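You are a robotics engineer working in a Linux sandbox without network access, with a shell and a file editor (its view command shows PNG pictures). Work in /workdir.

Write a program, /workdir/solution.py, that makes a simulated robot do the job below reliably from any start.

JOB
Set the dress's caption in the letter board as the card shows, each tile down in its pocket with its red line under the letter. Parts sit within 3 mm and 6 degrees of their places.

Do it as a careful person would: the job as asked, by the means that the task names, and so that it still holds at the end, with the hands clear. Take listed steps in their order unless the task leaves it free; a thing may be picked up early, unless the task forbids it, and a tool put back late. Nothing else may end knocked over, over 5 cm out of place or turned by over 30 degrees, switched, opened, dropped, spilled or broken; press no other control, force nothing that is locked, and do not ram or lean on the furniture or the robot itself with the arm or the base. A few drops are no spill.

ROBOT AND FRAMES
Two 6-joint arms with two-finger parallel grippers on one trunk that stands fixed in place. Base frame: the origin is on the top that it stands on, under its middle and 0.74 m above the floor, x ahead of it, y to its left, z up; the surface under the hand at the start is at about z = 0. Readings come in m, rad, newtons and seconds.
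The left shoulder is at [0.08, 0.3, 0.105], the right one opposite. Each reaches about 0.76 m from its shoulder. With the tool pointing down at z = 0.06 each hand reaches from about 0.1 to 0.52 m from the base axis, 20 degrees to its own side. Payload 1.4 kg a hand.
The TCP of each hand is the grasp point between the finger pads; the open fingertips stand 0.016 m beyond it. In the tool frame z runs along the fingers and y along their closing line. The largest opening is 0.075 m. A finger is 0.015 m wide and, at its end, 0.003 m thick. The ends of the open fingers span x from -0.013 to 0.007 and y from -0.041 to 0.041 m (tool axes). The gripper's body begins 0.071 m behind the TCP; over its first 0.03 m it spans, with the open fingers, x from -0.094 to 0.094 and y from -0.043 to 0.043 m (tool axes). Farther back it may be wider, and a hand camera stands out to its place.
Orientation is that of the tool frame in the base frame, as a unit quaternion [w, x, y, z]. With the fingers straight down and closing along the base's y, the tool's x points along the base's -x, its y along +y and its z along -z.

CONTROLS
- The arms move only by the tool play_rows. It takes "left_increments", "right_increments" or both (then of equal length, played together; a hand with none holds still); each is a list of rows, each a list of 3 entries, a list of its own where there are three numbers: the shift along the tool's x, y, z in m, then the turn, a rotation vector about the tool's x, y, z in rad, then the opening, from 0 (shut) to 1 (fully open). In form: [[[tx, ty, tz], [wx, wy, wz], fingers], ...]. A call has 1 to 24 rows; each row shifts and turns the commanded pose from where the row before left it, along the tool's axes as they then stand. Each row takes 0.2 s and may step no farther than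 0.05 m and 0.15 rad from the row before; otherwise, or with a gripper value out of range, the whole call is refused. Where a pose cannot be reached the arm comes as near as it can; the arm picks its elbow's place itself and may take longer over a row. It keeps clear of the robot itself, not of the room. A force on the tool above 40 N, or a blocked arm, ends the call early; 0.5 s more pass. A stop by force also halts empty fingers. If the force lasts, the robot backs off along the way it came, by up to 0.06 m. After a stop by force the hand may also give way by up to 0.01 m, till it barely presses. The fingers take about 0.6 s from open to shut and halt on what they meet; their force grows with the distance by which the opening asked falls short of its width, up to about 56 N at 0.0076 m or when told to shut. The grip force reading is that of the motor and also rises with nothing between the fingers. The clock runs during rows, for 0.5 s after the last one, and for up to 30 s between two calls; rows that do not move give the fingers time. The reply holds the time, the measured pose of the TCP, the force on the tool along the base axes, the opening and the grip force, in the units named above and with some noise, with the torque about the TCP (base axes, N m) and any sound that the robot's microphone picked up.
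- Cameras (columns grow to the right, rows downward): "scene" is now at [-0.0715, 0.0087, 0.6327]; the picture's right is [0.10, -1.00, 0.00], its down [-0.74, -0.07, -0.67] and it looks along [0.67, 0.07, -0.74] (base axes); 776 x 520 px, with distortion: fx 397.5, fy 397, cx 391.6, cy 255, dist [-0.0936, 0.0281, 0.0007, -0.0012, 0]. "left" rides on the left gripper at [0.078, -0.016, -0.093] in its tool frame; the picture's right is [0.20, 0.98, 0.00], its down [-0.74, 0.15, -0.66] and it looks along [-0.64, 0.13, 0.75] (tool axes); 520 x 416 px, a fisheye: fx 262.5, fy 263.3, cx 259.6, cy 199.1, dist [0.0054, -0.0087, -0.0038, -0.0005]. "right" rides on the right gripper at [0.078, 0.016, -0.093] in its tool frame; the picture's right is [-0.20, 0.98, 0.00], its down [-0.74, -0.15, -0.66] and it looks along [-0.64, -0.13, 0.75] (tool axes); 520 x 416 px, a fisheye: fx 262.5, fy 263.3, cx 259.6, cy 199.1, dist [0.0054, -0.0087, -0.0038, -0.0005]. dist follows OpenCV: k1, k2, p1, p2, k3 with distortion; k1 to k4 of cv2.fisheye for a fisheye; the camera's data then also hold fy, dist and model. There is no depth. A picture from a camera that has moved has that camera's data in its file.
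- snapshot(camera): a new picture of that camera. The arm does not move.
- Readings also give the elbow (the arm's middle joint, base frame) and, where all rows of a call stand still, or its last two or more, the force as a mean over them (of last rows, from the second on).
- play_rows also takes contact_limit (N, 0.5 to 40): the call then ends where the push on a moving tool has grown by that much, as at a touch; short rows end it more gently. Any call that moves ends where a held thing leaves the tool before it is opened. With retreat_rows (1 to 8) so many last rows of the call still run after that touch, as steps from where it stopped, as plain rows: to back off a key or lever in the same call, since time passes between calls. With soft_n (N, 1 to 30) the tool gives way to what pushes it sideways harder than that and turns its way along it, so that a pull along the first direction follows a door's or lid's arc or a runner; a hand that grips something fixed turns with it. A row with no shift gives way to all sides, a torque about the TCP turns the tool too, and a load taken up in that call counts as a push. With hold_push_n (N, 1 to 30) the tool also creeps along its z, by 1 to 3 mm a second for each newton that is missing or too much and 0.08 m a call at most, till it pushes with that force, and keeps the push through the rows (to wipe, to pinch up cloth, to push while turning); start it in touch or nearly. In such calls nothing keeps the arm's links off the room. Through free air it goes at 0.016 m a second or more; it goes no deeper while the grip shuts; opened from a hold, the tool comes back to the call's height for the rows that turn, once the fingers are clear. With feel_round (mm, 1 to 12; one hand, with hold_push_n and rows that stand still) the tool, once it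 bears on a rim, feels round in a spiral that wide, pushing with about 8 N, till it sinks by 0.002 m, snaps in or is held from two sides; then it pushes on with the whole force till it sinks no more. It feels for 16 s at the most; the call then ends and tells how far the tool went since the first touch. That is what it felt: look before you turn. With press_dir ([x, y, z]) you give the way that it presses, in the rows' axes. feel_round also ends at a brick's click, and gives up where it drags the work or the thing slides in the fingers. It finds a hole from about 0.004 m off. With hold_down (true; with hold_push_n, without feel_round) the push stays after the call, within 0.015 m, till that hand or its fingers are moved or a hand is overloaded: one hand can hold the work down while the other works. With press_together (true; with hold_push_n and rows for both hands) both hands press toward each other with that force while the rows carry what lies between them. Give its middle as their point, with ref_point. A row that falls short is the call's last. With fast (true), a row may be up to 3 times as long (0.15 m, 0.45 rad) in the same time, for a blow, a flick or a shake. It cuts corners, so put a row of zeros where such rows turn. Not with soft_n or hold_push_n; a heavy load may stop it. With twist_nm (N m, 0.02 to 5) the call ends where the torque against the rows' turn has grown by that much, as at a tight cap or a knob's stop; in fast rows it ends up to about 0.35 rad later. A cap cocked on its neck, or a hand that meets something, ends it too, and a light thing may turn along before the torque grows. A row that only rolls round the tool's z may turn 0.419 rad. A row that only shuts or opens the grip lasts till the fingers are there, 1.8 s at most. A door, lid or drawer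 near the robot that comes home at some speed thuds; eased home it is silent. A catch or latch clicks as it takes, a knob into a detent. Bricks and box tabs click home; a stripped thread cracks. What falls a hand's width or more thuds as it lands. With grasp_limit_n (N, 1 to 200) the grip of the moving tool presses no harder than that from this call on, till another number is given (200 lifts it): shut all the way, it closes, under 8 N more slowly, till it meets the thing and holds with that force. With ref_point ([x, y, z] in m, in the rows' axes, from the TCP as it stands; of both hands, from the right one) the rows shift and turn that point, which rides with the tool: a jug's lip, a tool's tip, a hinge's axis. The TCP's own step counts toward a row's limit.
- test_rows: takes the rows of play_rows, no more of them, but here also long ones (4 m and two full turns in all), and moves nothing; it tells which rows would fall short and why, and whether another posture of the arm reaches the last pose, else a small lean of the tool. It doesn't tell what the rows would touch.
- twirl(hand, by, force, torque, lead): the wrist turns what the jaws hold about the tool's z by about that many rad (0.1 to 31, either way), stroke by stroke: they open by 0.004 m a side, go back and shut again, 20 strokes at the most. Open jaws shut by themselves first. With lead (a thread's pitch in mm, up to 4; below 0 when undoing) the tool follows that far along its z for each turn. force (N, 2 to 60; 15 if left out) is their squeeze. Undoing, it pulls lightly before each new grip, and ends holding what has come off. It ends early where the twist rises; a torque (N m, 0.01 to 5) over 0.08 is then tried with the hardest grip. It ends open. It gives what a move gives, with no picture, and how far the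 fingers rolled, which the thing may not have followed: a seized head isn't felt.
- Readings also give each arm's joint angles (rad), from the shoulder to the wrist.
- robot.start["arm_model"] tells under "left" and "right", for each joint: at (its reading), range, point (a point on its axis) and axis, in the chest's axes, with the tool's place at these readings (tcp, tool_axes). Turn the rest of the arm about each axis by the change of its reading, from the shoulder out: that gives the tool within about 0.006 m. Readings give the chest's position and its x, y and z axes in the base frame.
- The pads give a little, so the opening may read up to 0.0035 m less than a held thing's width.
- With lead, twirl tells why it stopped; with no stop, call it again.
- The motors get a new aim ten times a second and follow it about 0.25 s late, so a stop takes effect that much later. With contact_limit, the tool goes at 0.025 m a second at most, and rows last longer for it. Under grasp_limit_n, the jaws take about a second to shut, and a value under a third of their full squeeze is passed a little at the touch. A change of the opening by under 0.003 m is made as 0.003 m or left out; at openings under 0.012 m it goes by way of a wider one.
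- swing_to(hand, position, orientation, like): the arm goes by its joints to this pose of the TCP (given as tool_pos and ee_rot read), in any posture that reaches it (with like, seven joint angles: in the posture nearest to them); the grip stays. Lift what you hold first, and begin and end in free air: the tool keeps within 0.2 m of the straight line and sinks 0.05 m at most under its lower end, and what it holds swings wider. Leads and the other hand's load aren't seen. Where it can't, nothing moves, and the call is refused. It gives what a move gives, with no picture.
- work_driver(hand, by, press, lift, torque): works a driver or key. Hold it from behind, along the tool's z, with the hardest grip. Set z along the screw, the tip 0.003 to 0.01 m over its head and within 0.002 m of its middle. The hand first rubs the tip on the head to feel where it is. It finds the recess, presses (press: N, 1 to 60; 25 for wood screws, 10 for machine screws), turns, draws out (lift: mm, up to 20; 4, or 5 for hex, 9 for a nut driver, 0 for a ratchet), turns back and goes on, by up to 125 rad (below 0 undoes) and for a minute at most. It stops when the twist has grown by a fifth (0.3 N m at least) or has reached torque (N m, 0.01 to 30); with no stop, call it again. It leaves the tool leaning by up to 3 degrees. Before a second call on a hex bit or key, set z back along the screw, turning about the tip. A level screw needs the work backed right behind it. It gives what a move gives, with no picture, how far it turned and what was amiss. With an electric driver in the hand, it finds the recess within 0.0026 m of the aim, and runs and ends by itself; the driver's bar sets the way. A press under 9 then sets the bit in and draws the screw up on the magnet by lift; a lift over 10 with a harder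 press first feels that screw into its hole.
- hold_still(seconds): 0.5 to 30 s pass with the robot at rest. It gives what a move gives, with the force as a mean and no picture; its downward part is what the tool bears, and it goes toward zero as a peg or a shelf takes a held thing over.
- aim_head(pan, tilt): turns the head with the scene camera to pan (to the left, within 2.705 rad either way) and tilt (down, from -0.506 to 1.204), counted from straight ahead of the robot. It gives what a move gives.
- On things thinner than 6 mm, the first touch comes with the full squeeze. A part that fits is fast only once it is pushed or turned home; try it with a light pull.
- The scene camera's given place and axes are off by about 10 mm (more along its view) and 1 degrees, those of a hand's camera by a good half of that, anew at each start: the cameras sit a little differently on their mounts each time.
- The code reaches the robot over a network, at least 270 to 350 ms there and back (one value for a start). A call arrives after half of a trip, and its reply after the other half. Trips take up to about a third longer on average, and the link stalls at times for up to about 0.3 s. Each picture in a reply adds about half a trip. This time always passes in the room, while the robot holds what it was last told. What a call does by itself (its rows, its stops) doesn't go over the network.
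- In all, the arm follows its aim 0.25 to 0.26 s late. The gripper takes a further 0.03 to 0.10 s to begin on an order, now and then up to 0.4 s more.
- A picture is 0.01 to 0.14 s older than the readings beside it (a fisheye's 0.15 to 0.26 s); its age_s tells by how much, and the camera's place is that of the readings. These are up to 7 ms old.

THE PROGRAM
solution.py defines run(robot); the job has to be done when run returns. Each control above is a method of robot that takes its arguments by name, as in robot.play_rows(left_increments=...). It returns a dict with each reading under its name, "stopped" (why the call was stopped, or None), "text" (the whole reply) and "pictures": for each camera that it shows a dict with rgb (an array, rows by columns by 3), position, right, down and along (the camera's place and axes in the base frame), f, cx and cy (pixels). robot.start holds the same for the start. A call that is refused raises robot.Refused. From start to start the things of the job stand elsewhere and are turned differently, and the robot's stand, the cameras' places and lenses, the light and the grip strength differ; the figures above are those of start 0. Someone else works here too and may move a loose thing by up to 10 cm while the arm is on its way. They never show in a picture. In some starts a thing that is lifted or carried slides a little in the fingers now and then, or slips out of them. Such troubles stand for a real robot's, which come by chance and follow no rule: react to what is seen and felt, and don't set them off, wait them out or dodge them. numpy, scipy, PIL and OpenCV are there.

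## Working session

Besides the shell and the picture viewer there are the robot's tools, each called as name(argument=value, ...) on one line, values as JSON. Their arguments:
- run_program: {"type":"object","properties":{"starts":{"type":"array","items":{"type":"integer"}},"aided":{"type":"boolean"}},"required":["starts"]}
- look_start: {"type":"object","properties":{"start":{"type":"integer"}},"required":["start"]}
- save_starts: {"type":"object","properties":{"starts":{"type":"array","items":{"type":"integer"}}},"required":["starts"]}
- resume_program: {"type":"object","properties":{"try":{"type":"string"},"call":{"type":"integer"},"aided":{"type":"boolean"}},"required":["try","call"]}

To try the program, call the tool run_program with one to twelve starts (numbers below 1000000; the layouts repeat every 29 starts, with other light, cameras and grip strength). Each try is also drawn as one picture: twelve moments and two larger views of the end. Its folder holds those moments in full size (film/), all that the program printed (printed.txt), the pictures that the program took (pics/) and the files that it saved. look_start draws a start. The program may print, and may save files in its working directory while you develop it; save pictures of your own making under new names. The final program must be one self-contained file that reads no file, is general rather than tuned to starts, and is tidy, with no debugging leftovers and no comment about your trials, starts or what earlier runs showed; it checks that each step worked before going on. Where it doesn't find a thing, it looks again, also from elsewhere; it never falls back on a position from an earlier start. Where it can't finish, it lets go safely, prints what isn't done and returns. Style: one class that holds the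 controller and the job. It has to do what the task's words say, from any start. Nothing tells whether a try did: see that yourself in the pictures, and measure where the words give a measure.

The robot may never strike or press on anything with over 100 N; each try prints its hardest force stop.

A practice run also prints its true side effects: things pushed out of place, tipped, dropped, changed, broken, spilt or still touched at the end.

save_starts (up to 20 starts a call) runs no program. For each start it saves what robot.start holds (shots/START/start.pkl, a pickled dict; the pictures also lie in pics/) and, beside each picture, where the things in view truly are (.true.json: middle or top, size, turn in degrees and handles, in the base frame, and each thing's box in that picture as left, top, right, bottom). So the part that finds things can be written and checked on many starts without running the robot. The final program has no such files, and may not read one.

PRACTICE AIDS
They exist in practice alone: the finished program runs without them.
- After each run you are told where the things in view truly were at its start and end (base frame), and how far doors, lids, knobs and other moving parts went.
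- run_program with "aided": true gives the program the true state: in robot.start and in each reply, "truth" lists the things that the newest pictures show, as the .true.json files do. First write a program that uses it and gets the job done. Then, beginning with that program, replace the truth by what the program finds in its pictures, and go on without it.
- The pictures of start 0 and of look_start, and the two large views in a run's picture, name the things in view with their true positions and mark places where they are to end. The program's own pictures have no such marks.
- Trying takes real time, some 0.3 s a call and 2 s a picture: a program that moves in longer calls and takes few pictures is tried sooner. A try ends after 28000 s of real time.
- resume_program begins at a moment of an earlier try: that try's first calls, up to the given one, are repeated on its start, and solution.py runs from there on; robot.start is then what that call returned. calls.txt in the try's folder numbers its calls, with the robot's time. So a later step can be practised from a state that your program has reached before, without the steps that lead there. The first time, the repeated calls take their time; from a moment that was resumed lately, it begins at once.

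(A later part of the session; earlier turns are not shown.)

```bash
cd /workdir/dev; cat src/f_move.py src/g_see.py
```

```text
    # ------------------------------------------------------------ moving

    def play(self, arm, poses, pace=0.03, **options):
        """Lead a hand's command through poses as the robot reads them; False if it was stopped."""
        rows, before = [], backward(arm.side, arm.read)
        for pose in poses:
            step = untwist(inverse(arm.command) @ pose)
            count = int(max(np.linalg.norm(step[:3]) / pace, np.linalg.norm(step[3:]) / 0.13)) + 1
            for remaining in range(count, 0, -1):
                step = untwist(inverse(arm.command) @ pose) / remaining
                rows.append([step[:3].tolist(), step[3:].tolist(), float(arm.opening / FULL_OPENING)])
                arm.command = arm.command @ twist(step)
        for first in range(0, len(rows), 24):
            reply = self.robot.play_rows(**{arm.name + "_increments": rows[first:first + 24]}, **options)
            self.take_readings(reply)
            if reply["stopped"]:
                arm.command = arm.read
                break
        kept = 0.85 * np.exp(-np.abs(backward(arm.side, arm.read) - before) / 0.2)
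        self.forget(np.arange(len(SPREAD))[arm.errors][PLAY], kept)
        return not reply["stopped"]

    def forget(self, entries, kept):
        """Keep only a part of what is known about some of the calibrated errors."""
        scale = np.ones(len(SPREAD))
        scale[entries] = kept
        self.state *= scale
        self.covariance = self.covariance * np.outer(scale, scale) + np.diag((1 - scale ** 2) * SPREAD ** 2)

    def set_fingers(self, arm, opening):
        arm.opening = min(opening, FULL_OPENING)
        self.play(arm, [arm.command] * (2 if opening else 4), grasp_limit_n=GRIP_FORCE)

    def nudge(self, arm, goal, tries=3):
        """Move a short way to a true pose, correcting for the friction in the joints."""
        target = forward(arm.side, self.joints(arm, goal)[0])
        for _ in range(tries):
            if not self.play(arm, [target @ inverse(arm.read) @ arm.command], pace=0.01):
                return False
            if np.linalg.norm(target[:3, 3] - arm.read[:3, 3]) < 0.0007:
                break
        return True

    def above(self, arm, pose, height):
        """A pose higher up, drawn toward the arm's foot as far as its reach demands."""
        inward = [0.06, 0.3 * arm.side] - pose[:2, 3]
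        pulls = np.outer(np.arange(0, 0.08, 0.004), inward / np.linalg.norm(inward))
        options = shift(*pulls.T, height) @ pose
        room = self.joints(arm, options)[1]
        return options[np.argmax(np.minimum(room, 0.04))]

    def rise(self, arm, height):
        """Lift a hand out from among the tiles, at first straight up."""
        start = self.tool(arm)
        lead = inverse(arm.read) @ arm.command
        poses = [self.above(arm, start, lift) for lift in (min(height, 0.018), height)]
        return self.play(arm, forward(arm.side, self.joints(arm, np.array(poses))[0]) @ lead, pace=0.012)

    def route(self, arm, goal):
        """Joint readings along a low way to a true pose that keeps off everything, or None."""
        ends = np.array([backward(arm.side, arm.read), self.joints(arm, goal)[0]])
        share = np.linspace(0, 1, int(np.abs(ends[1] - ends[0]).max() / 0.09) + 3)
        arch = np.sqrt(np.abs(np.sin(np.pi * share)))
        direct = ends[0] + np.outer(share, ends[1] - ends[0])
        poses = self.tool(arm, direct)
        level = np.interp(share, (0, 1), poses[[0, -1], 2, 3]) - poses[:, 2, 3]
        ways = [self.joints(arm, shift(0, 0, level + lift * arch) @ poses) for lift in (0, 0.01, 0.02, 0.04)]
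        ways = [joints for joints, room in ways if room[1:].min() > 0]
        ways += [direct - np.outer(arch, [0, back, 0, 0, 0, 0]) for back in (0, 0.05, 0.1, 0.2, 0.35)]
        points, boxes = self.body(arm, max(arm.opening, arm.width)), self.boxes()
        if arm.tile:
            points = np.concatenate([points, apply(arm.grip, box_corners(TILE))])
        gaps = [clearance(self.tool(arm, joints), points, boxes) for joints in ways]
        wanted = np.minimum(np.interp(share, (0, 1), gaps[0][[0, -1]]) - 0.002, 0.011)
        spare = [min((gap - wanted).min(), 0) for gap in gaps]
        best = np.argmax(spare)
        return ways[best][1:] if spare[best] > -0.006 else None

    def go(self, arm, goal):
        """Take a hand to a true pose through free air; False if it did not get there."""
        for other in self.arms:
            if other is not arm and not other.parked:
                self.park(other)
        arm.parked = False
        return self.travel(arm, goal)

    def travel(self, arm, goal):
        for via in ([], [shift(0.27, 0.2 * arm.side, 0.11) @ aimed(-0.4 * arm.side, 0.1)]):
            for pose in via + [goal]:
                way = self.route(arm, pose)
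                if way is None:
                    break
                if not self.play(arm, forward(arm.side, way)):
                    return False
            else:
                miss = untwist(inverse(goal) @ self.tool(arm))
                return np.linalg.norm(miss[:3]) < 0.015 and np.linalg.norm(miss[3:]) < 0.12
        return False

    def park(self, arm):
        """Take a hand out of the way of the other one and of the head's camera."""
        goal = shift(0.22, 0.4 * arm.side, 0.12) @ aimed(0.55 * arm.side, 0)
        arm.parked = self.travel(arm, goal) or self.rise(arm, 0.04) and self.travel(arm, goal)

    # ------------------------------------------------------------ seeing

    def picture(self, camera):
        return make_view(self.robot.snapshot(camera=camera)["pictures"][camera])

    def board_model(self, eye):
        return board_edges(eye, [pocket for pocket in range(len(POCKETS)) if pocket not in self.filled])

    def tile_shadows(self, view, poses, grow=3):
        return shadow(view, [apply(inverse(view.pose) @ pose, box_corners(TILE)) for pose in poses], grow)

    def sight_board(self, view, camera, hidden):
        """Correct the calibration by the board in a picture; camera(state) is where that was taken."""
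        board = self.board()
        pivot = (inverse(board) @ view.pose)[:3, 3]
        expected = inverse(view.pose) @ board @ shift(*pivot)
        rate = 1e5 * np.array([untwist(inverse(camera(state) @ expected) @ self.board(state) @ shift(*pivot))
                               for state in self.state + 1e-5 * np.eye(len(SPREAD))]).T
        spread = rate @ self.covariance @ rate.T
        sigma = np.sqrt(np.diag(spread)) + np.repeat([0.001, 0.004], 3)
        fit = search_model(view, board, self.board_model, np.minimum(sigma, 0.05), 30 if sigma.max() > 0.025 else 5,
                           hidden, pivot, 0.75)
        if fit.share < 0.45 or fit.count < 40 or not board_agrees(view, fit.pose, hidden):
            return False
        spread += inverse(fit.information + np.eye(6)) + np.diag(np.repeat([0.0002, 0.001], 3) ** 2)
        if fit.offset @ np.linalg.solve(spread, fit.offset) > 60:
            return False
        gain = self.covariance @ rate.T @ inverse(spread)
        self.state += gain @ fit.offset
        self.covariance -= gain @ spread @ gain.T
        view.pose = camera(self.state)
        return True

    def look_from_head(self):
        """Find the board, and the card if it is yet to be read, with the hands out of the way."""
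        for arm in self.arms:
            if not arm.parked:
                self.park(arm)
        for pan, tilt in [(0, 0.72), (0, 0.9), (0.25, 0.8), (-0.25, 0.8), (0, 0.5)]:
            self.robot.aim_head(pan=pan, tilt=tilt)
            view = self.picture("scene")
            view.pose = view.told @ twist(self.state[HEAD])
            balance(view)
            hidden = np.zeros(view.image.shape[:2], np.uint8)
            fit = find_board(view, self.board_model, hidden)
            if fit:
                self.forget(BOARD, 0)
                self.state[BOARD] = *fit.pose[:2, 3], yaw_of(fit.pose)
                self.board_lost = not self.sight_board(view, lambda state: view.told @ twist(state[HEAD]), hidden)
                self.order = None
            pose = None if self.card or self.board_lost else find_card(view)
            if pose is not None:
                self.card = Record(told=view.told, relative=inverse(view.pose) @ pose)
                self.glyphs = read_card(view, pose)
            if self.glyphs and not self.board_lost:
                return
        raise RuntimeError("the board or the card is not to be found")

    def find_fingers(self, arm):
        """Measure where a hand's camera sits by where it shows the fingers."""
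        self.set_fingers(arm, FULL_OPENING)
        edges = finger_edges(arm.width)
        for heading in (0, -0.5, 0.5, -1):
            if heading:
                self.go(arm, shift(0.3, 0.35 * arm.side, 0.12) @ aimed(heading * arm.side, 0))
            view = self.picture(arm.name)
            balance(view)
            view.pose = inverse(arm.read) @ view.told
            fit = search_model(view, np.eye(4), lambda eye: edges, [0.005] * 3 + [0.004] * 3, 25, pivot=view.pose[:3, 3])
            if fit.share > 0.65:
                arm.mount = inverse(fit.pose) @ view.pose
                return
        raise RuntimeError(f"the {arm.name} camera does not show its fingers")

    def look(self, arm):
        """A picture from a hand's camera; where it shows the board, that corrects the calibration."""
        def camera(state):
            return self.tool(arm, joints, state) @ arm.mount

        joints = backward(arm.side, arm.read)
        view = arm.view = self.picture(arm.name)
        view.pose = camera(self.state)
        view.hand = shadow(view, [apply(inverse(arm.mount), shape) for shape in hand_shapes(arm.width)], 3)
        card = box_corners([*2 * (PANEL_HALF + CARD_BORDER), 0])
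        view.hidden = view.hand | shadow(view, [apply(inverse(view.pose) @ self.card_pose(), card)], 2)
        balance(view, view.hidden)
        tiles = [self.seat(pocket) for pocket in self.filled] + [tile.pose for tile in self.tiles]
        hidden = view.hidden | self.tile_shadows(view, tiles + ([self.tool(arm) @ arm.grip] if arm.tile else []))
        edges = apply(self.board(), self.board_model((inverse(self.board()) @ view.pose)[:3, 3])[:, :3])
        due = np.count_nonzero(self.shows(view, view.pose, edges, hidden, 0.4, 0.12))
        view.board = due >= 50 and self.sight_board(view, camera, hidden)
        self.board_lost = not view.board and (self.board_lost or due >= 130)
        return view

    @staticmethod
    def shows(view, cameras, points, hidden, distance=0.33, steepness=0.42, border=15):
        """Which points a camera at some poses shows well."""
        way = cameras[..., None, :3, 3] - points
        length = np.linalg.norm(way, axis=-1)
        pixels = project(view, apply(inverse(cameras), points))
        return ((length < distance) & (way[..., 2] > steepness * length) & in_picture(view, pixels, border)
                & (sample(hidden, pixels) == 0))

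    def glyph_scores(self, view, pose):
        glyph = read_glyph(view, pose)
        return {pocket: likeness(glyph, model) for pocket, model in self.glyphs.items()}

    def tiles_in(self, view):
        """Fits of the loose tiles that a picture shows face up."""
        seated = self.tile_shadows(view, [self.seat(pocket) for pocket in self.filled], 1)
        for pixels in red_lines(view, view.hidden | seated):
            point = np.append(on_plane(view, pixels.mean(0), TILE[2])[0], TILE[2])
            if np.linalg.norm(point - view.pose[:3, 3]) > 0.42:
                continue
            fit = tile_at_line(view, pixels, 0, view.hidden)
            if fit and fit.share > 0.6 and fit.count > 25:
                yield fit

    def note_tiles(self, view):
        """Bring the list of loose tiles up to date with a picture."""
        fits = list(self.tiles_in(view))
        face = face_grid(TILE[:2] / 2, 0.006, TILE[2]).reshape(-1, 3)
        for tile in list(self.tiles):
            plain = self.shows(view, view.pose, apply(tile.pose, face), view.hidden, 0.26, 0.35).all()
            if plain and not any(apart(tile.pose, fit.pose) < 0.018 for fit in fits):
                self.lose(tile)
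        for fit in fits:
            tile = next((tile for tile in self.tiles if apart(tile.pose, fit.pose) < 0.018), None)
            way = view.pose[:3, 3] - apply(fit.pose, face).mean(0)
            quality = way[2] / (way @ way)
            if not self.shows(view, view.pose, apply(fit.pose, face), view.hidden, 1, 0, 3).all():
                quality *= 0.1
            if tile is None or quality > tile.quality:
                scores = self.glyph_scores(view, fit.pose)
                if max(scores.values()) < 0.6:
                    continue
                if tile is None:
                    tile = Record(pose=fit.pose, failed=np.zeros((2, 4)))
                    self.tiles.append(tile)
                tile.scores, tile.quality = scores, quality
            if np.linalg.norm(way) < 0.22 or quality >= tile.quality:
                tile.pose = fit.pose
        self.unseen &= ~self.shows(view, view.pose, self.spots, cv2.dilate(view.hidden, np.ones((41, 41))), border=35)

    def lose(self, tile):
        """Strike a tile off the list, and mark its surroundings to be searched."""
        self.tiles = [other for other in self.tiles if other is not tile]
        self.unseen |= np.linalg.norm(self.spots[:, :2] - tile.pose[:2, 3], axis=1) < 0.14

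    def outlooks(self, arm):
        """Poses, well above everything, from which a hand can look about."""
        pan, reach, z, heading, tilt = np.array(list(product(
            np.arange(-1.5, 0.7, 0.3) * arm.side, np.arange(0.14, 0.6, 0.07), (0.1, 0.15),
            np.arange(-1.5, 1.6, 0.5), (-0.35, 0, 0.35, 0.7)))).T
        poses = shift(0.06 + reach * np.cos(pan), 0.3 * arm.side + reach * np.sin(pan), z) @ aimed(pan + heading, tilt)
        across = poses[:, 1, 3] * arm.side
        poses = poses[(self.joints(arm, poses)[1] > 0.15) & (across > -0.05) & (across < 0.45) & (poses[:, 0, 3] > 0.17)]
        return poses[clearance(poses, self.body(arm, FULL_OPENING), self.boxes()) > 0.035]

    def calibrate(self, arm):
        """Look at the board in several postures, to learn how far the arm is from its readings."""
        self.find_fingers(arm)
        view = self.look(arm)
        visited, sightings = [], 0
        while sightings < 5:
            if len(visited) > 14:
                raise RuntimeError(f"the {arm.name} camera does not show the board")
            if self.board_lost:
                self.look_from_head()
            poses = self.outlooks(arm)
            pockets = apply(self.board(), np.column_stack([POCKETS, np.full(len(POCKETS), BOARD_TOP)]))
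            shown = self.shows(view, poses @ arm.mount, pockets, view.hand).mean(1)
            joints = self.joints(arm, poses)[0]
            novelty = np.min([np.linalg.norm(joints - old, axis=1) for old in visited], 0) if visited else 1
            best = np.argmax(shown ** 2 * novelty)
            visited.append(joints[best])
            if self.go(arm, poses[best]):
                view = self.look(arm)
                sightings += view.board
                if view.board:
                    self.note_tiles(view)

    def survey(self, wanted):
        """Look over the unseen parts of the table until so many loose tiles are known."""
        for arm in sorted(self.arms, key=lambda arm: arm.parked):
            poses = self.outlooks(arm)
            shown = self.shows(arm.view, poses @ arm.mount, self.spots, cv2.dilate(arm.view.hand, np.ones((41, 41))), border=45)
            shown &= self.spots[:, 1] * arm.side > -0.04
            while len(self.tiles) < wanted:
                turns = np.abs(self.joints(arm, poses)[0] - backward(arm.side, arm.read)).max(1)
                gains = (shown & self.unseen).sum(1)
                best = np.argmax(gains / (1 + 0.3 * turns))
                if gains[best] < 2:
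                    break
                if self.go(arm, poses[best]):
                    self.note_tiles(self.look(arm))
                    self.unseen &= ~shown[best]
                shown[best] = False
```

```bash
cd /workdir/dev; cat src/h_job.py; cat tail.py build.sh lib.py ov.py
```

```text
    # ------------------------------------------------------------ handling tiles

    def holds(self, arm):
        return 0.014 < arm.width < 0.056

    def pick(self, plan):
        """Take up a tile; False if it is not as planned or does not come."""
        arm, tile = plan.arm, plan.tile
        grasp, width = self.grasps.pose[plan.grasp], self.grasps.width[plan.grasp]
        failed = tile.failed[self.arms.index(arm), self.grasps.quarter[plan.grasp]:][:1]
        failed += 0.3
        planned = tile.pose
        arm.opening = min(width + 0.02, FULL_OPENING)
        if not self.go(arm, self.above(arm, planned @ grasp, CARRY_HEIGHT)):
            failed += 1
            return False
        self.note_tiles(self.look(arm))
        if self.board_lost or not any(other is tile for other in self.tiles) or apart(tile.pose, planned) > 0.01:
            return False
        if plan.pocket is not None and plan.pocket not in self.pockets_for(tile):
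            return False
        openings = np.minimum(width + np.array([0.02, 0.016, 0.012, 0.008]), FULL_OPENING)
        room = clearance(np.array([tile.pose @ grasp] * 4), self.body(arm, openings), self.boxes(tile))
        if room.max() < -0.003:
            return False
        arm.opening = openings[np.argmax(room > min(room.max() - 0.0005, 0.004))]
        for lift in (0.018, 0, 0, 0):
            if not self.nudge(arm, shift(0, 0, lift) @ tile.pose @ grasp, 2):
                break
            view = self.look(arm)
            fit = fit_tile(view, tile.pose, view.hidden)
            if fit.share > 0.5 and fit.count > 15:
                tile.pose = fit.pose
            elif lift and view.pose[2, 3] > 0.07:
                break
            miss = (tile.pose @ grasp - self.tool(arm))[:3, 3]
            if np.hypot(*miss[:2]) < 0.0025 and abs(miss[2]) < 0.0012:
                break
        if np.linalg.norm((tile.pose @ grasp - self.tool(arm))[:3, 3]) < 0.004:
            grip = inverse(self.tool(arm)) @ tile.pose
            self.set_fingers(arm, 0)
            if self.holds(arm):
                self.tiles = [other for other in self.tiles if other is not tile]
                arm.tile, arm.grip = tile, squared(grip)
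                self.rise(arm, CARRY_HEIGHT - tile.pose[2, 3] * (tile.pose[2, 3] < 0.015))
                if self.measure_grip(arm, self.look(arm)):
                    failed -= 0.3
                    return True
                failed += 0.7
                return False
            self.set_fingers(arm, width + 0.01)
        failed += 0.7
        self.rise(arm, CARRY_HEIGHT)
        return False

    def measure_grip(self, arm, view):
        """See how the held tile sits in the fingers; False if it is gone."""
        if not self.holds(arm):
            arm.tile.pose = self.tool(arm) @ arm.grip
            self.lose(arm.tile)
            arm.tile = None
            return False
        across = np.abs(arm.grip[1, :3]) > 0.7
        guess = self.tool(arm) @ arm.grip
        fit = fit_tile(view, guess, view.hand, np.concatenate([np.where(across, 0.001, 0.002), np.where(across, 0.03, 0.01)]))
        if fit.share < 0.7:
            sigma = np.concatenate([np.where(across, 0.002, 0.005), np.where(across, 0.2, 0.05)])
            fit = max(fit, search_model(view, guess, tile_edges, sigma, 20, view.hand, (0, 0, TILE[2])), key=lambda fit: fit.count)
        if fit.share > 0.45 and fit.count > 12:
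            arm.grip = inverse(self.tool(arm)) @ fit.pose
        return True

    def let_go(self, arm, gap):
        """Open the fingers a little and draw them off the tile."""
        tile, pose = arm.tile, self.tool(arm) @ arm.grip
        self.set_fingers(arm, np.abs(arm.grip[1, :3]) @ TILE + 2 * gap)
        tile.pose, arm.tile = pose, None
        self.rise(arm, CARRY_HEIGHT)
        return tile

    def put_down(self, arm, place=None):
        """Put the held tile on the table: at place, or else on the nearest free spot."""
        places = self.free_places(None)
        costs = apart(places, self.tool(arm)) if place is None else apart(places, place) + np.abs(places - place)[:, 0, :2].sum(1)
        poses = places @ inverse(arm.grip)
        costs += self.reach_cost(arm, poses)
        order = np.argsort(costs)[:100]
        room = clearance(poses[order], self.body(arm, arm.width + 0.016), self.boxes())
        for choice in order[np.argsort(costs[order] + 100 * np.maximum(0.002 - room, 0))[:3]]:
            arrived = self.go(arm, self.above(arm, poses[choice], CARRY_HEIGHT))
            if not self.measure_grip(arm, self.look(arm)):
                return
            if arrived:
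                break
        goal = places[choice] @ inverse(arm.grip)
        self.nudge(arm, shift(0, 0, 0.015) @ goal, 2)
        self.nudge(arm, shift(0, 0, -0.003) @ goal, 1)
        tile = self.let_go(arm, 0.006)
        tile.pose = levelled(tile.pose)
        self.tiles.append(tile)
        self.note_tiles(self.look(arm))

    def insertion_fits(self, arm, pocket):
        pose = (self.seat(pocket) @ inverse(arm.grip))[None]
        return (np.isfinite(self.reach_cost(arm, pose)[0]) or self.joints(arm, pose)[1][0] > 0.02) and \
            clearance(shift(0, 0, 0.002) @ pose, self.body(arm, arm.width + 0.002), self.boxes())[0] > -0.002

    def offset_from(self, arm, pocket):
        """Where the held tile is from its seat in a pocket: its shift and its turn."""
        return untwist(inverse(self.seat(pocket)) @ self.tool(arm) @ arm.grip)

    def align(self, arm, pocket, aim):
        """Bring the held tile just over its pocket; False if the tile or the board gets away."""
        if self.offset_from(arm, pocket)[2] > 0.025:
            self.nudge(arm, self.seat(pocket) @ shift(*aim, 0.022) @ inverse(arm.grip), 2)
        for _ in range(5):
            self.nudge(arm, self.seat(pocket) @ shift(*aim, BOARD_TOP - POCKET_FLOOR + 0.003) @ inverse(arm.grip))
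            if not self.measure_grip(arm, self.look(arm)) or self.board_lost:
                return False
            offset = self.offset_from(arm, pocket)
            if np.abs(offset[:2] - aim).max() < 0.0006 and np.abs(offset[3:]).max() < 0.035:
                break
        return True

    def insert(self, arm, pocket):
        """Set the held tile in a pocket; it stays in the hand if it will not go in."""
        aims = [(0, 0), (0, 0), *0.0017 * np.array([(1, 0), (-1, 0), (0, 1), (0, -1)])]
        over = False
        for aim in aims:
            if self.board_lost:
                if over:
                    self.rise(arm, CARRY_HEIGHT)
                self.look_from_head()
                over = False
            if not over:
                if not self.insertion_fits(arm, pocket):
                    return
                over = self.go(arm, self.above(arm, self.seat(pocket) @ inverse(arm.grip), CARRY_HEIGHT - POCKET_FLOOR))
                if not self.measure_grip(arm, self.look(arm)):
                    return
            if over and not self.board_lost and self.align(arm, pocket, aim):
                self.nudge(arm, self.seat(pocket) @ shift(*aim, -0.004) @ inverse(arm.grip), 1)
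                if self.measure_grip(arm, self.look(arm)) and self.offset_from(arm, pocket)[2] < 0.0035:
                    tile = self.let_go(arm, 0.003)
                    self.filled.add(pocket)
                    self.check_pocket(pocket, self.look(arm))
                    return
                self.rise(arm, 0.006)
            if not arm.tile:
                self.rise(arm, CARRY_HEIGHT)
                return
        self.rise(arm, CARRY_HEIGHT)

    def check_pocket(self, pocket, view):
        """Strike a pocket off the filled ones unless a picture shows the right tile down in it."""
        fit = fit_tile(view, self.seat(pocket), view.hidden, [0.003] * 3 + [0.1] * 3, sides=False)
        return fit

    # ------------------------------------------------------------ the job

    def pockets_for(self, tile):
        """The open pockets in which the card shows a tile's glyph."""
        pockets = sorted(set(self.glyphs) - self.filled)
        scores = [[other.scores[pocket] * (1 + other.quality) for pocket in pockets] for other in self.tiles]
        for row, column in zip(*linear_sum_assignment(scores, maximize=True)):
            if self.tiles[row] is tile:
                return [pocket for pocket in pockets if pocket in self.alike[pockets[column]]]
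        return []

    def next_plan(self):
        if self.order is None:
            self.order = self.pocket_order()
        for pocket in self.order:
            plans = [self.plan_tile(tile, pocket) for tile in self.tiles if pocket in self.pockets_for(tile)]
            plan = min(plans, key=lambda plan: plan.cost, default=None)
            if plan and plan.cost < 12:
                return plan
        return None

    def set_caption(self):
        self.look_from_head()
        self.alike = {pocket: [other for other in self.glyphs if likeness(glyph, self.glyphs[other]) > 0.93]
                      for pocket, glyph in self.glyphs.items()}
        for arm in self.arms:
            self.calibrate(arm)
        searches = 0
        for _ in range(6 * len(self.glyphs)):
            wanted = len(self.glyphs) - len(self.filled)
            if not wanted:
                break
            if len(self.tiles) < wanted:
                self.survey(wanted)
            if self.board_lost:
                self.look_from_head()
            plan = self.next_plan()
            if plan is None:
                searches += 1
                if searches > 2:
                    break
                self.unseen[:] = True
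                self.survey(np.inf)
            elif self.pick(plan):
                if plan.pocket is not None:
                    self.insert(plan.arm, plan.pocket)
                if plan.arm.tile:
                    if plan.pocket is not None:
                        self.failed[plan.pocket, self.arms.index(plan.arm), self.grasps.quarter[plan.grasp]] += 1
                    self.put_down(plan.arm, getattr(plan, "place", None))

    def run(self):
        try:
            self.set_caption()
        except (RuntimeError, self.robot.Refused) as trouble:
            print("Stopped:", trouble)
        for arm in self.arms:
            if arm.tile:
                self.put_down(arm)
            if not arm.parked:
                self.park(arm)
        for pocket in sorted(set(self.glyphs) - self.filled):
            print(f"Not done: no tile is set in row {pocket // 7 + 1}, place {pocket % 7 + 1}.")


def run(robot):
    Typesetter(robot).run()


# ======== practice-only logging
import pickle as _pk, time as _tm, traceback as _tb
_LOG=[]; _T=[]; _N=[0]; _NAMES=dict(zip([0,1,2,3,4,5,7,8,9,10,11,14,15,16,18,19,20],'VELVETDRESS£55U26')); _C={}
def _f(a,k=1e3): return np.array2string(np.asarray(a,float)*k,precision=1,floatmode='fixed',suppress_small=True,max_line_width=200)
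def _mm(v): return _f(np.r_[v[:3]*1e3,np.degrees(v[3:])],1)
def _p(*a): _T.append(f'{_N[0]:4d} '+' '.join(map(str,a)))
def _c(k): _C[k]=_C.get(k,0)+1
class _Robot:
    def __init__(s,r): s.r=r; s.start=r.start; s.Refused=r.Refused; s.last=r.start
    def __getattr__(s,n):
        def f(**k):
            _N[0]+=1; rep=getattr(s.r,n)(**k); s.last=rep
            if rep.get('stopped'): _p('STOPPED',rep['stopped'][:90]); _c('stop')
            if 'short' in rep.get('text','') : _p('TEXT',[l for l in rep['text'].split('\n') if 'short' in l][0][:200])
            return rep
        return f
def _wrap(name,before=None,after=None):
    old=getattr(Typesetter,name)
    def new(s,*a,**k):
        x=before(s,*a,**k) if before else None
        r=old(s,*a,**k)
        if after: after(s,r,x,*a,**k)
        return r
    setattr(Typesetter,name,new)
def _nm(t): return _NAMES.get(max(t.scores,key=t.scores.get),'?')
def _gr(s,k): G=s.grasps; return f'q{G.quarter[k]} tilt{np.degrees(np.arccos(-G.pose[k,2,2]))*np.sign(-(np.linalg.inv(turn("z",0))@G.pose[k])[2,0]):.0f} inc{np.degrees(np.arcsin(G.pose[k,2,1])):.0f} w{G.width[k]*1e3:.0f}'
_FIT=[None]
_sm=search_model
def search_model(*a,**k):
    _FIT[0]=r=_sm(*a,**k); return r
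def _pre_look(s,arm): _FIT[0]=None
def _look(s,v,x,arm):
    f=_FIT[0]
    _LOG.append(dict(call=_N[0],arm=arm.name,pose=v.pose,tool=s.tool(arm),board=s.board(),seen=v.board,grip=arm.grip if arm.tile else None,filled=set(s.filled),width=arm.width,mount=arm.mount,read=arm.read,told=v.told,tiles=[t.pose for t in s.tiles],card=s.card_pose()))
    _p('  look',arm.name[0],'board',bool(v.board),'LOST'*bool(s.board_lost),f and f'{f.share:.2f} {f.count}',_mm(f.offset) if f and f.count else '')
_wrap('look',_pre_look,_look)
_wrap('look_from_head',None,lambda s,r,x:(_c('head'),_p('HEAD board',_f(s.state[BOARD]*[1e3,1e3,57.3],1),len(s.glyphs))))
_wrap('calibrate',None,lambda s,r,x,arm:_p('CAL',arm.name,_f(s.state[arm.errors][:6],57.3),_f(s.state[arm.errors][FOOT]),_f(s.state[arm.errors][TOOL]),'tiles',len(s.tiles)))
_wrap('survey',None,lambda s,r,x,w:(_c('survey'),_p('SURVEY',len(s.tiles),'of',w,' '.join(f'{_nm(t)}:{max(t.scores.values()):.2f}' for t in s.tiles))))
_wrap('pick',lambda s,p:_p('PICK',_nm(p.tile),_f(p.tile.pose[:3,3]),p.arm.name,_gr(s,p.grasp),'->',p.pocket if p.pocket is not None else _f(p.place[:2,3]),f'cost {p.cost:.1f}'),lambda s,r,x,p:(_c('pick' if r else 'nopick'),_p(' picked',r,p.arm.width,_mm(untwist(s.grasps.pose[p.grasp]@p.arm.grip)) if r else '')))
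_wrap('insert',None,lambda s,r,x,arm,p:(_c('in' if p in s.filled else 'notin'),_p('INSERT',p,p in s.filled)))
_wrap('put_down',None,lambda s,r,x,*a:(_c('down'),_p('PUT DOWN')))
_wrap('lose',None,lambda s,r,x,t:(_c('lose'),_p('LOSE',_nm(t),_f(t.pose[:3,3]))))
_wrap('offset_from',None,lambda s,r,x,*a:_p('   offset',_mm(r)))
_wrap('measure_grip',lambda s,arm,v:arm.grip,lambda s,r,x,arm,v:(_LOG[-1].update(grip=arm.grip),_p('   grip',r,_mm(untwist(inverse(x)@arm.grip)),_FT[0])))
_wrap('travel',None,lambda s,r,x,arm,g:r or (_c('nogo'),_p('TRAVEL FAILED',arm.name,_f(g[:3,3]),_mm(untwist(inverse(g)@s.tool(arm))))))
_wrap('nudge',lambda s,*a:_N[0],lambda s,r,x,arm,g,*a:_p('   nudge',_N[0]-x,_f(s.tool(arm)[:3,3]-g[:3,3]),'lead',_f(arm.command[:3,3]-arm.read[:3,3])))
_FT=[None]; _ft=fit_tile
def fit_tile(*a,**k):
    r=_ft(*a,**k); _FT[0]=f'{r.share:.2f} {r.count}'; _FT.append(r); del _FT[1:-1]; return r
_wrap('check_pocket',None,lambda s,r,x,p,v:(_LOG[-1].update(checked=p),_p('  CHECK',p,_FT[0],_mm(untwist(inverse(s.seat(p))@_FT[-1].pose)))))
def run(robot):
    J=Typesetter(_Robot(robot)); t=_tm.process_time()
    try: J.run()
    finally:
        print('filled',len(J.filled),'calls',_N[0],'cpu',round(_tm.process_time()-t),_C)
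        open('trace.txt','w').write('\n'.join(_T)+'\n'); _pk.dump(_LOG,open('log.pkl','wb'))
#!/bin/bash
cd /workdir/dev
if [ "$1" = final ]; then cat src/[a-y]_*.py > ../solution.py; else cat src/[a-y]_*.py tail.py $1 > ../solution.py; fi
python -m py_compile ../solution.py && wc -l ../solution.py
import glob,pickle,json,os,sys,time
open('/workdir/dev/out/all.py','w').write(''.join(open(_f).read() for _f in sorted(glob.glob('/workdir/dev/src/[a-y]_*.py'))))
exec(compile(open('/workdir/dev/out/all.py').read(),'/workdir/dev/out/all.py','exec'))
np.set_printoptions(precision=4,suppress=True,linewidth=170)
def load(s): return pickle.load(open(f'/workdir/shots/{s}/start.pkl','rb'))
def truth(s):
    T={}
    for c in ['scene','left','right']:
        for t in json.load(open(f'/workdir/shots/{s}/pics/000_{c}.true.json'))['things']: T[(t['name'],tuple(t['centre']))]=t
    P=lambda t:flat(t['centre'][0],t['centre'][1],np.radians(t['yaw']))
    return [P(t) for t in T.values() if t['name']=='letter board'][0],[P(t) for t in T.values() if t['name']!='letter board']
def bgr(im,k=1,g=1): return cv2.resize(np.clip(im*g,0,255).astype(np.uint8)[...,::-1],None,fx=k,fy=k,interpolation=cv2.INTER_CUBIC)
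def dots(im,uv,k=1,c=(0,0,255),r=1):
    for u in uv.reshape(-1,2):
        if abs(u).max()<3000: cv2.circle(im,tuple(np.int32(np.round(((u+.5)*k-.5)*8))),r*8,c,-1,cv2.LINE_AA,3)
def grid(ims,n,name='a'):
    H=max(i.shape[0] for i in ims); W=max(i.shape[1] for i in ims); out=[]
    for i in ims:
        if i.ndim==2: i=np.repeat(i[...,None],3,2)
        c=np.zeros((H,W,3),np.uint8); c[:i.shape[0],:i.shape[1]]=i; out.append(c)
    while len(out)%n: out.append(np.zeros((H,W,3),np.uint8))
    cv2.imwrite(f'/workdir/dev/out/{name}.png',np.vstack([np.hstack(out[k:k+n]) for k in range(0,len(out),n)]))
def mm(T): 
    v=untwist(T); return np.round(np.r_[v[:3]*1e3,np.degrees(v[3:])],1)
from lib import *
_IDX={}
def pic(run,L):
    if run not in _IDX: _IDX[run]=[(f,json.load(open(f))) for f in sorted(glob.glob(f'/workdir/runs/{run}/pics/*.json'),key=lambda f:int(os.path.basename(f).split('_')[0]))]
    f,j=min(_IDX[run],key=lambda x:np.abs(np.array(x[1]['position'])-L['told'][:3,3]).sum()+np.abs(np.array(x[1]['along'])-L['told'][:3,2]).sum()+1e-9*abs(int(os.path.basename(x[0]).split('_')[0])-L['call']))
    j=dict(j); j['rgb']=cv2.imread(f[:-4]+'png')[...,::-1]; return j
def view_of(run,L):
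    v=make_view(pic(run,L)); v.pose=L['pose']
    v.hand=shadow(v,[apply(inverse(L['mount']),p) for p in hand_shapes(L['width'])],3); balance(v,v.hand); return v
if __name__=='__main__':
    run=sys.argv[1]; mode=sys.argv[2]; log=pickle.load(open(f'/workdir/runs/{run}/log.pkl','rb')); ims=[]
    for c in map(int,sys.argv[3:]):
        L=min(log,key=lambda l:abs(l['call']-c)); v=view_of(run,L); k=4 if mode=='z' else 1; im=bgr(v.image,k,.9)
        def draw(P,model,col): dots(im,pixels_of(v,P,model((inverse(P)@v.pose)[:3,3])[:,:3]),k,col,1 if k==1 else 2)
        if mode!='n':
            draw(L['board'],lambda e:board_edges(e,[p for p in range(21) if p not in L['filled']]),(0,255,255))
            if L['grip'] is not None: draw(L['tool']@L['grip'],tile_edges,(255,0,0))
            for P in L['tiles']: draw(P,tile_edges,(255,0,255))
        if mode=='z':
            cs=cv2.findContours(cv2.resize(v.hand,None,fx=k,fy=k),0,1)[0]; cv2.drawContours(im,cs,-1,(0,255,0)); im=im[400:900,820:1300]
        cv2.putText(im,str(L['call']),(2,14),0,.5,(0,0,255)); ims.append(im)
    grid(ims,3 if len(ims)!=4 else 2)
```

```bash
cd /workdir/dev; grep -E "PICK|INSERT|picked" ../runs/012_start1/trace.txt | head -60; ls ../runs
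```

```text
  90 PICK E [267.4 -39.7  -1.3] left q1 tilt15 inc0 w30 -> 4 cost 0.4
 105  picked True 0.0296 [-0.0  5.0 -6.0 -5.8 -1.1 -0.4]
 122 INSERT 4 True
 122 PICK V [216.1 180.8  -1.3] left q0 tilt15 inc0 w38 -> 3 cost 0.2
 133  picked True 0.0374 [-1.1  0.1  3.6  2.0 -0.1 -0.1]
 158 INSERT 3 True
 158 PICK T [359.2 386.1  -1.1] left q0 tilt25 inc0 w38 -> 5 cost 0.5
 169  picked True 0.0374 [ 4.4 -0.7 -1.9 -0.3 -2.3 -0.6]
 218 INSERT 5 True
 218 PICK L [ 334.3 -147.1   -1.6] right q0 tilt0 inc0 w38 -> [265.0 -85.0] cost 1.3
 232  picked True 0.0374 [ 1.2  0.0  0.8  0.0 -1.2 -0.1]
 240 PICK L [264.9 -85.1  -1.6] left q0 tilt10 inc0 w38 -> 2 cost 0.1
 253  picked True 0.0374 [ 1.6 -0.4 -0.3  0.0 -1.8 -0.1]
 271 INSERT 2 True
 271 PICK S [567.2  29.4  -1.1] left q0 tilt30 inc0 w38 -> 11 cost 0.7
 288  picked True 0.0374 [-1.0  0.2  1.8  1.8 -7.3  1.2]
 313 INSERT 11 True
 313 PICK S [606.2 458.6  -1.3] left q2 tilt30 inc0 w38 -> [445.0 275.0] cost 1.7
 326  picked True 0.0371 [ 1.2 -0.7 -0.6 -2.4  6.3  1.7]
 334 PICK S [442.4 274.4  -0.3] left q1 tilt5 inc0 w30 -> 10 cost 0.3
 345  picked True 0.0296 [-0.4  0.6  2.3  0.8  0.0  0.0]
 370 INSERT 10 True
 370 PICK U [509.9 305.3  -2.2] left q0 tilt5 inc0 w38 -> 18 cost 0.1
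 372  picked False 0.0575 
 375 PICK U [509.0 309.2  -2.1] left q1 tilt5 inc0 w30 -> 18 cost 0.3
 392  picked True 0.0296 [-0.1 -0.1 -2.9  0.6  0.0 -0.0]
 413 INSERT 18 True
 413 PICK V [315.2 280.8  -2.5] left q2 tilt-5 inc0 w38 -> 0 cost 0.1
 430  picked True 0.0374 [-0.9 -0.1  0.2 -0.0  1.0  0.1]
 453 INSERT 0 True
 453 PICK E [ 517.2 -173.6   -3.3] right q2 tilt0 inc0 w38 -> [265.0 -25.0] cost 1.4
 467  picked True 0.0374 [-0.6 -0.4  1.4  0.1  1.9  0.0]
 475 PICK E [264.5 -22.9  -0.9] left q2 tilt-5 inc0 w38 -> 1 cost 0.1
 487  picked True 0.0377 [-0.0 -0.6  1.7  0.0  0.7  0.1]
 500 INSERT 1 True
 500 PICK 2 [ 316.3 -293.4   -0.8] right q2 tilt0 inc0 w38 -> 19 cost 0.1
 515  picked True 0.0374 [ 0.2 -0.7 -1.9 -0.0  0.6 -0.1]
 544 INSERT 19 True
 544 PICK 6 [229.6 123.8  -1.2] right q2 tilt5 inc0 w38 -> 20 cost 0.1
 561  picked True 0.0374 [ 0.1 -0.4 -1.8  0.1  2.1  0.0]
 590 INSERT 20 True
 590 PICK D [210.2  59.6  -0.7] left q0 tilt-5 inc0 w38 -> 7 cost 0.1
 603  picked True 0.0374 [-0.7 -0.5  1.4  0.0 -1.2  0.1]
 634 INSERT 7 True
 634 PICK R [457.5 411.4   0.5] left q2 tilt0 inc0 w38 -> 8 cost 0.2
 648  picked True 0.0374 [ 0.5 -0.2 -2.7 -0.1  1.9 -0.0]
 665 INSERT 8 True
 665 PICK E [532.8 246.4  -3.1] left q2 tilt40 inc0 w49 -> [445.0 275.0] cost 2.4
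 676  picked True 0.0374 [ -7.2   2.3  -0.8   0.3   2.5 -20.3]
 684 PICK E [440.6 267.2  -1.0] left q0 tilt-5 inc0 w38 -> 9 cost 0.1
 702  picked True 0.0374 [ 0.2 -0.4 -1.2 -0.0  0.6  0.1]
 718 INSERT 9 True
 718 PICK £ [ 170.9 -370.5   -1.6] right q3 tilt-25 inc0 w30 -> 14 cost 1.0
 731  picked True 0.0296 [-0.2 -0.5 -0.1  0.9 -0.0 -0.2]
 768 INSERT 14 True
 768 PICK 5 [573.9 -79.3  -1.0] right q1 tilt30 inc0 w30 -> 15 cost 0.9
 783  picked True 0.0296 [ 0.1  0.9  1.2  0.5  0.0 -0.0]
 854 INSERT 15 False
 866 PICK £ [ 346.3 -131.5    6.7] right q1 tilt5 inc0 w30 -> 15 cost 1.6
 867  picked False 0.0496 
002_start1
004_start0
005_start0
006_start0
007_start0
008_start0
009_start0
010_start1
010_start10
010_start14
010_start5
010_start8
011_start1
012_start1
```

```bash
cd /workdir/dev; python ov.py 012_start1 n 103 105 169 288 290 313 600 731 783 | tail -3
```

```text
(no output)
```

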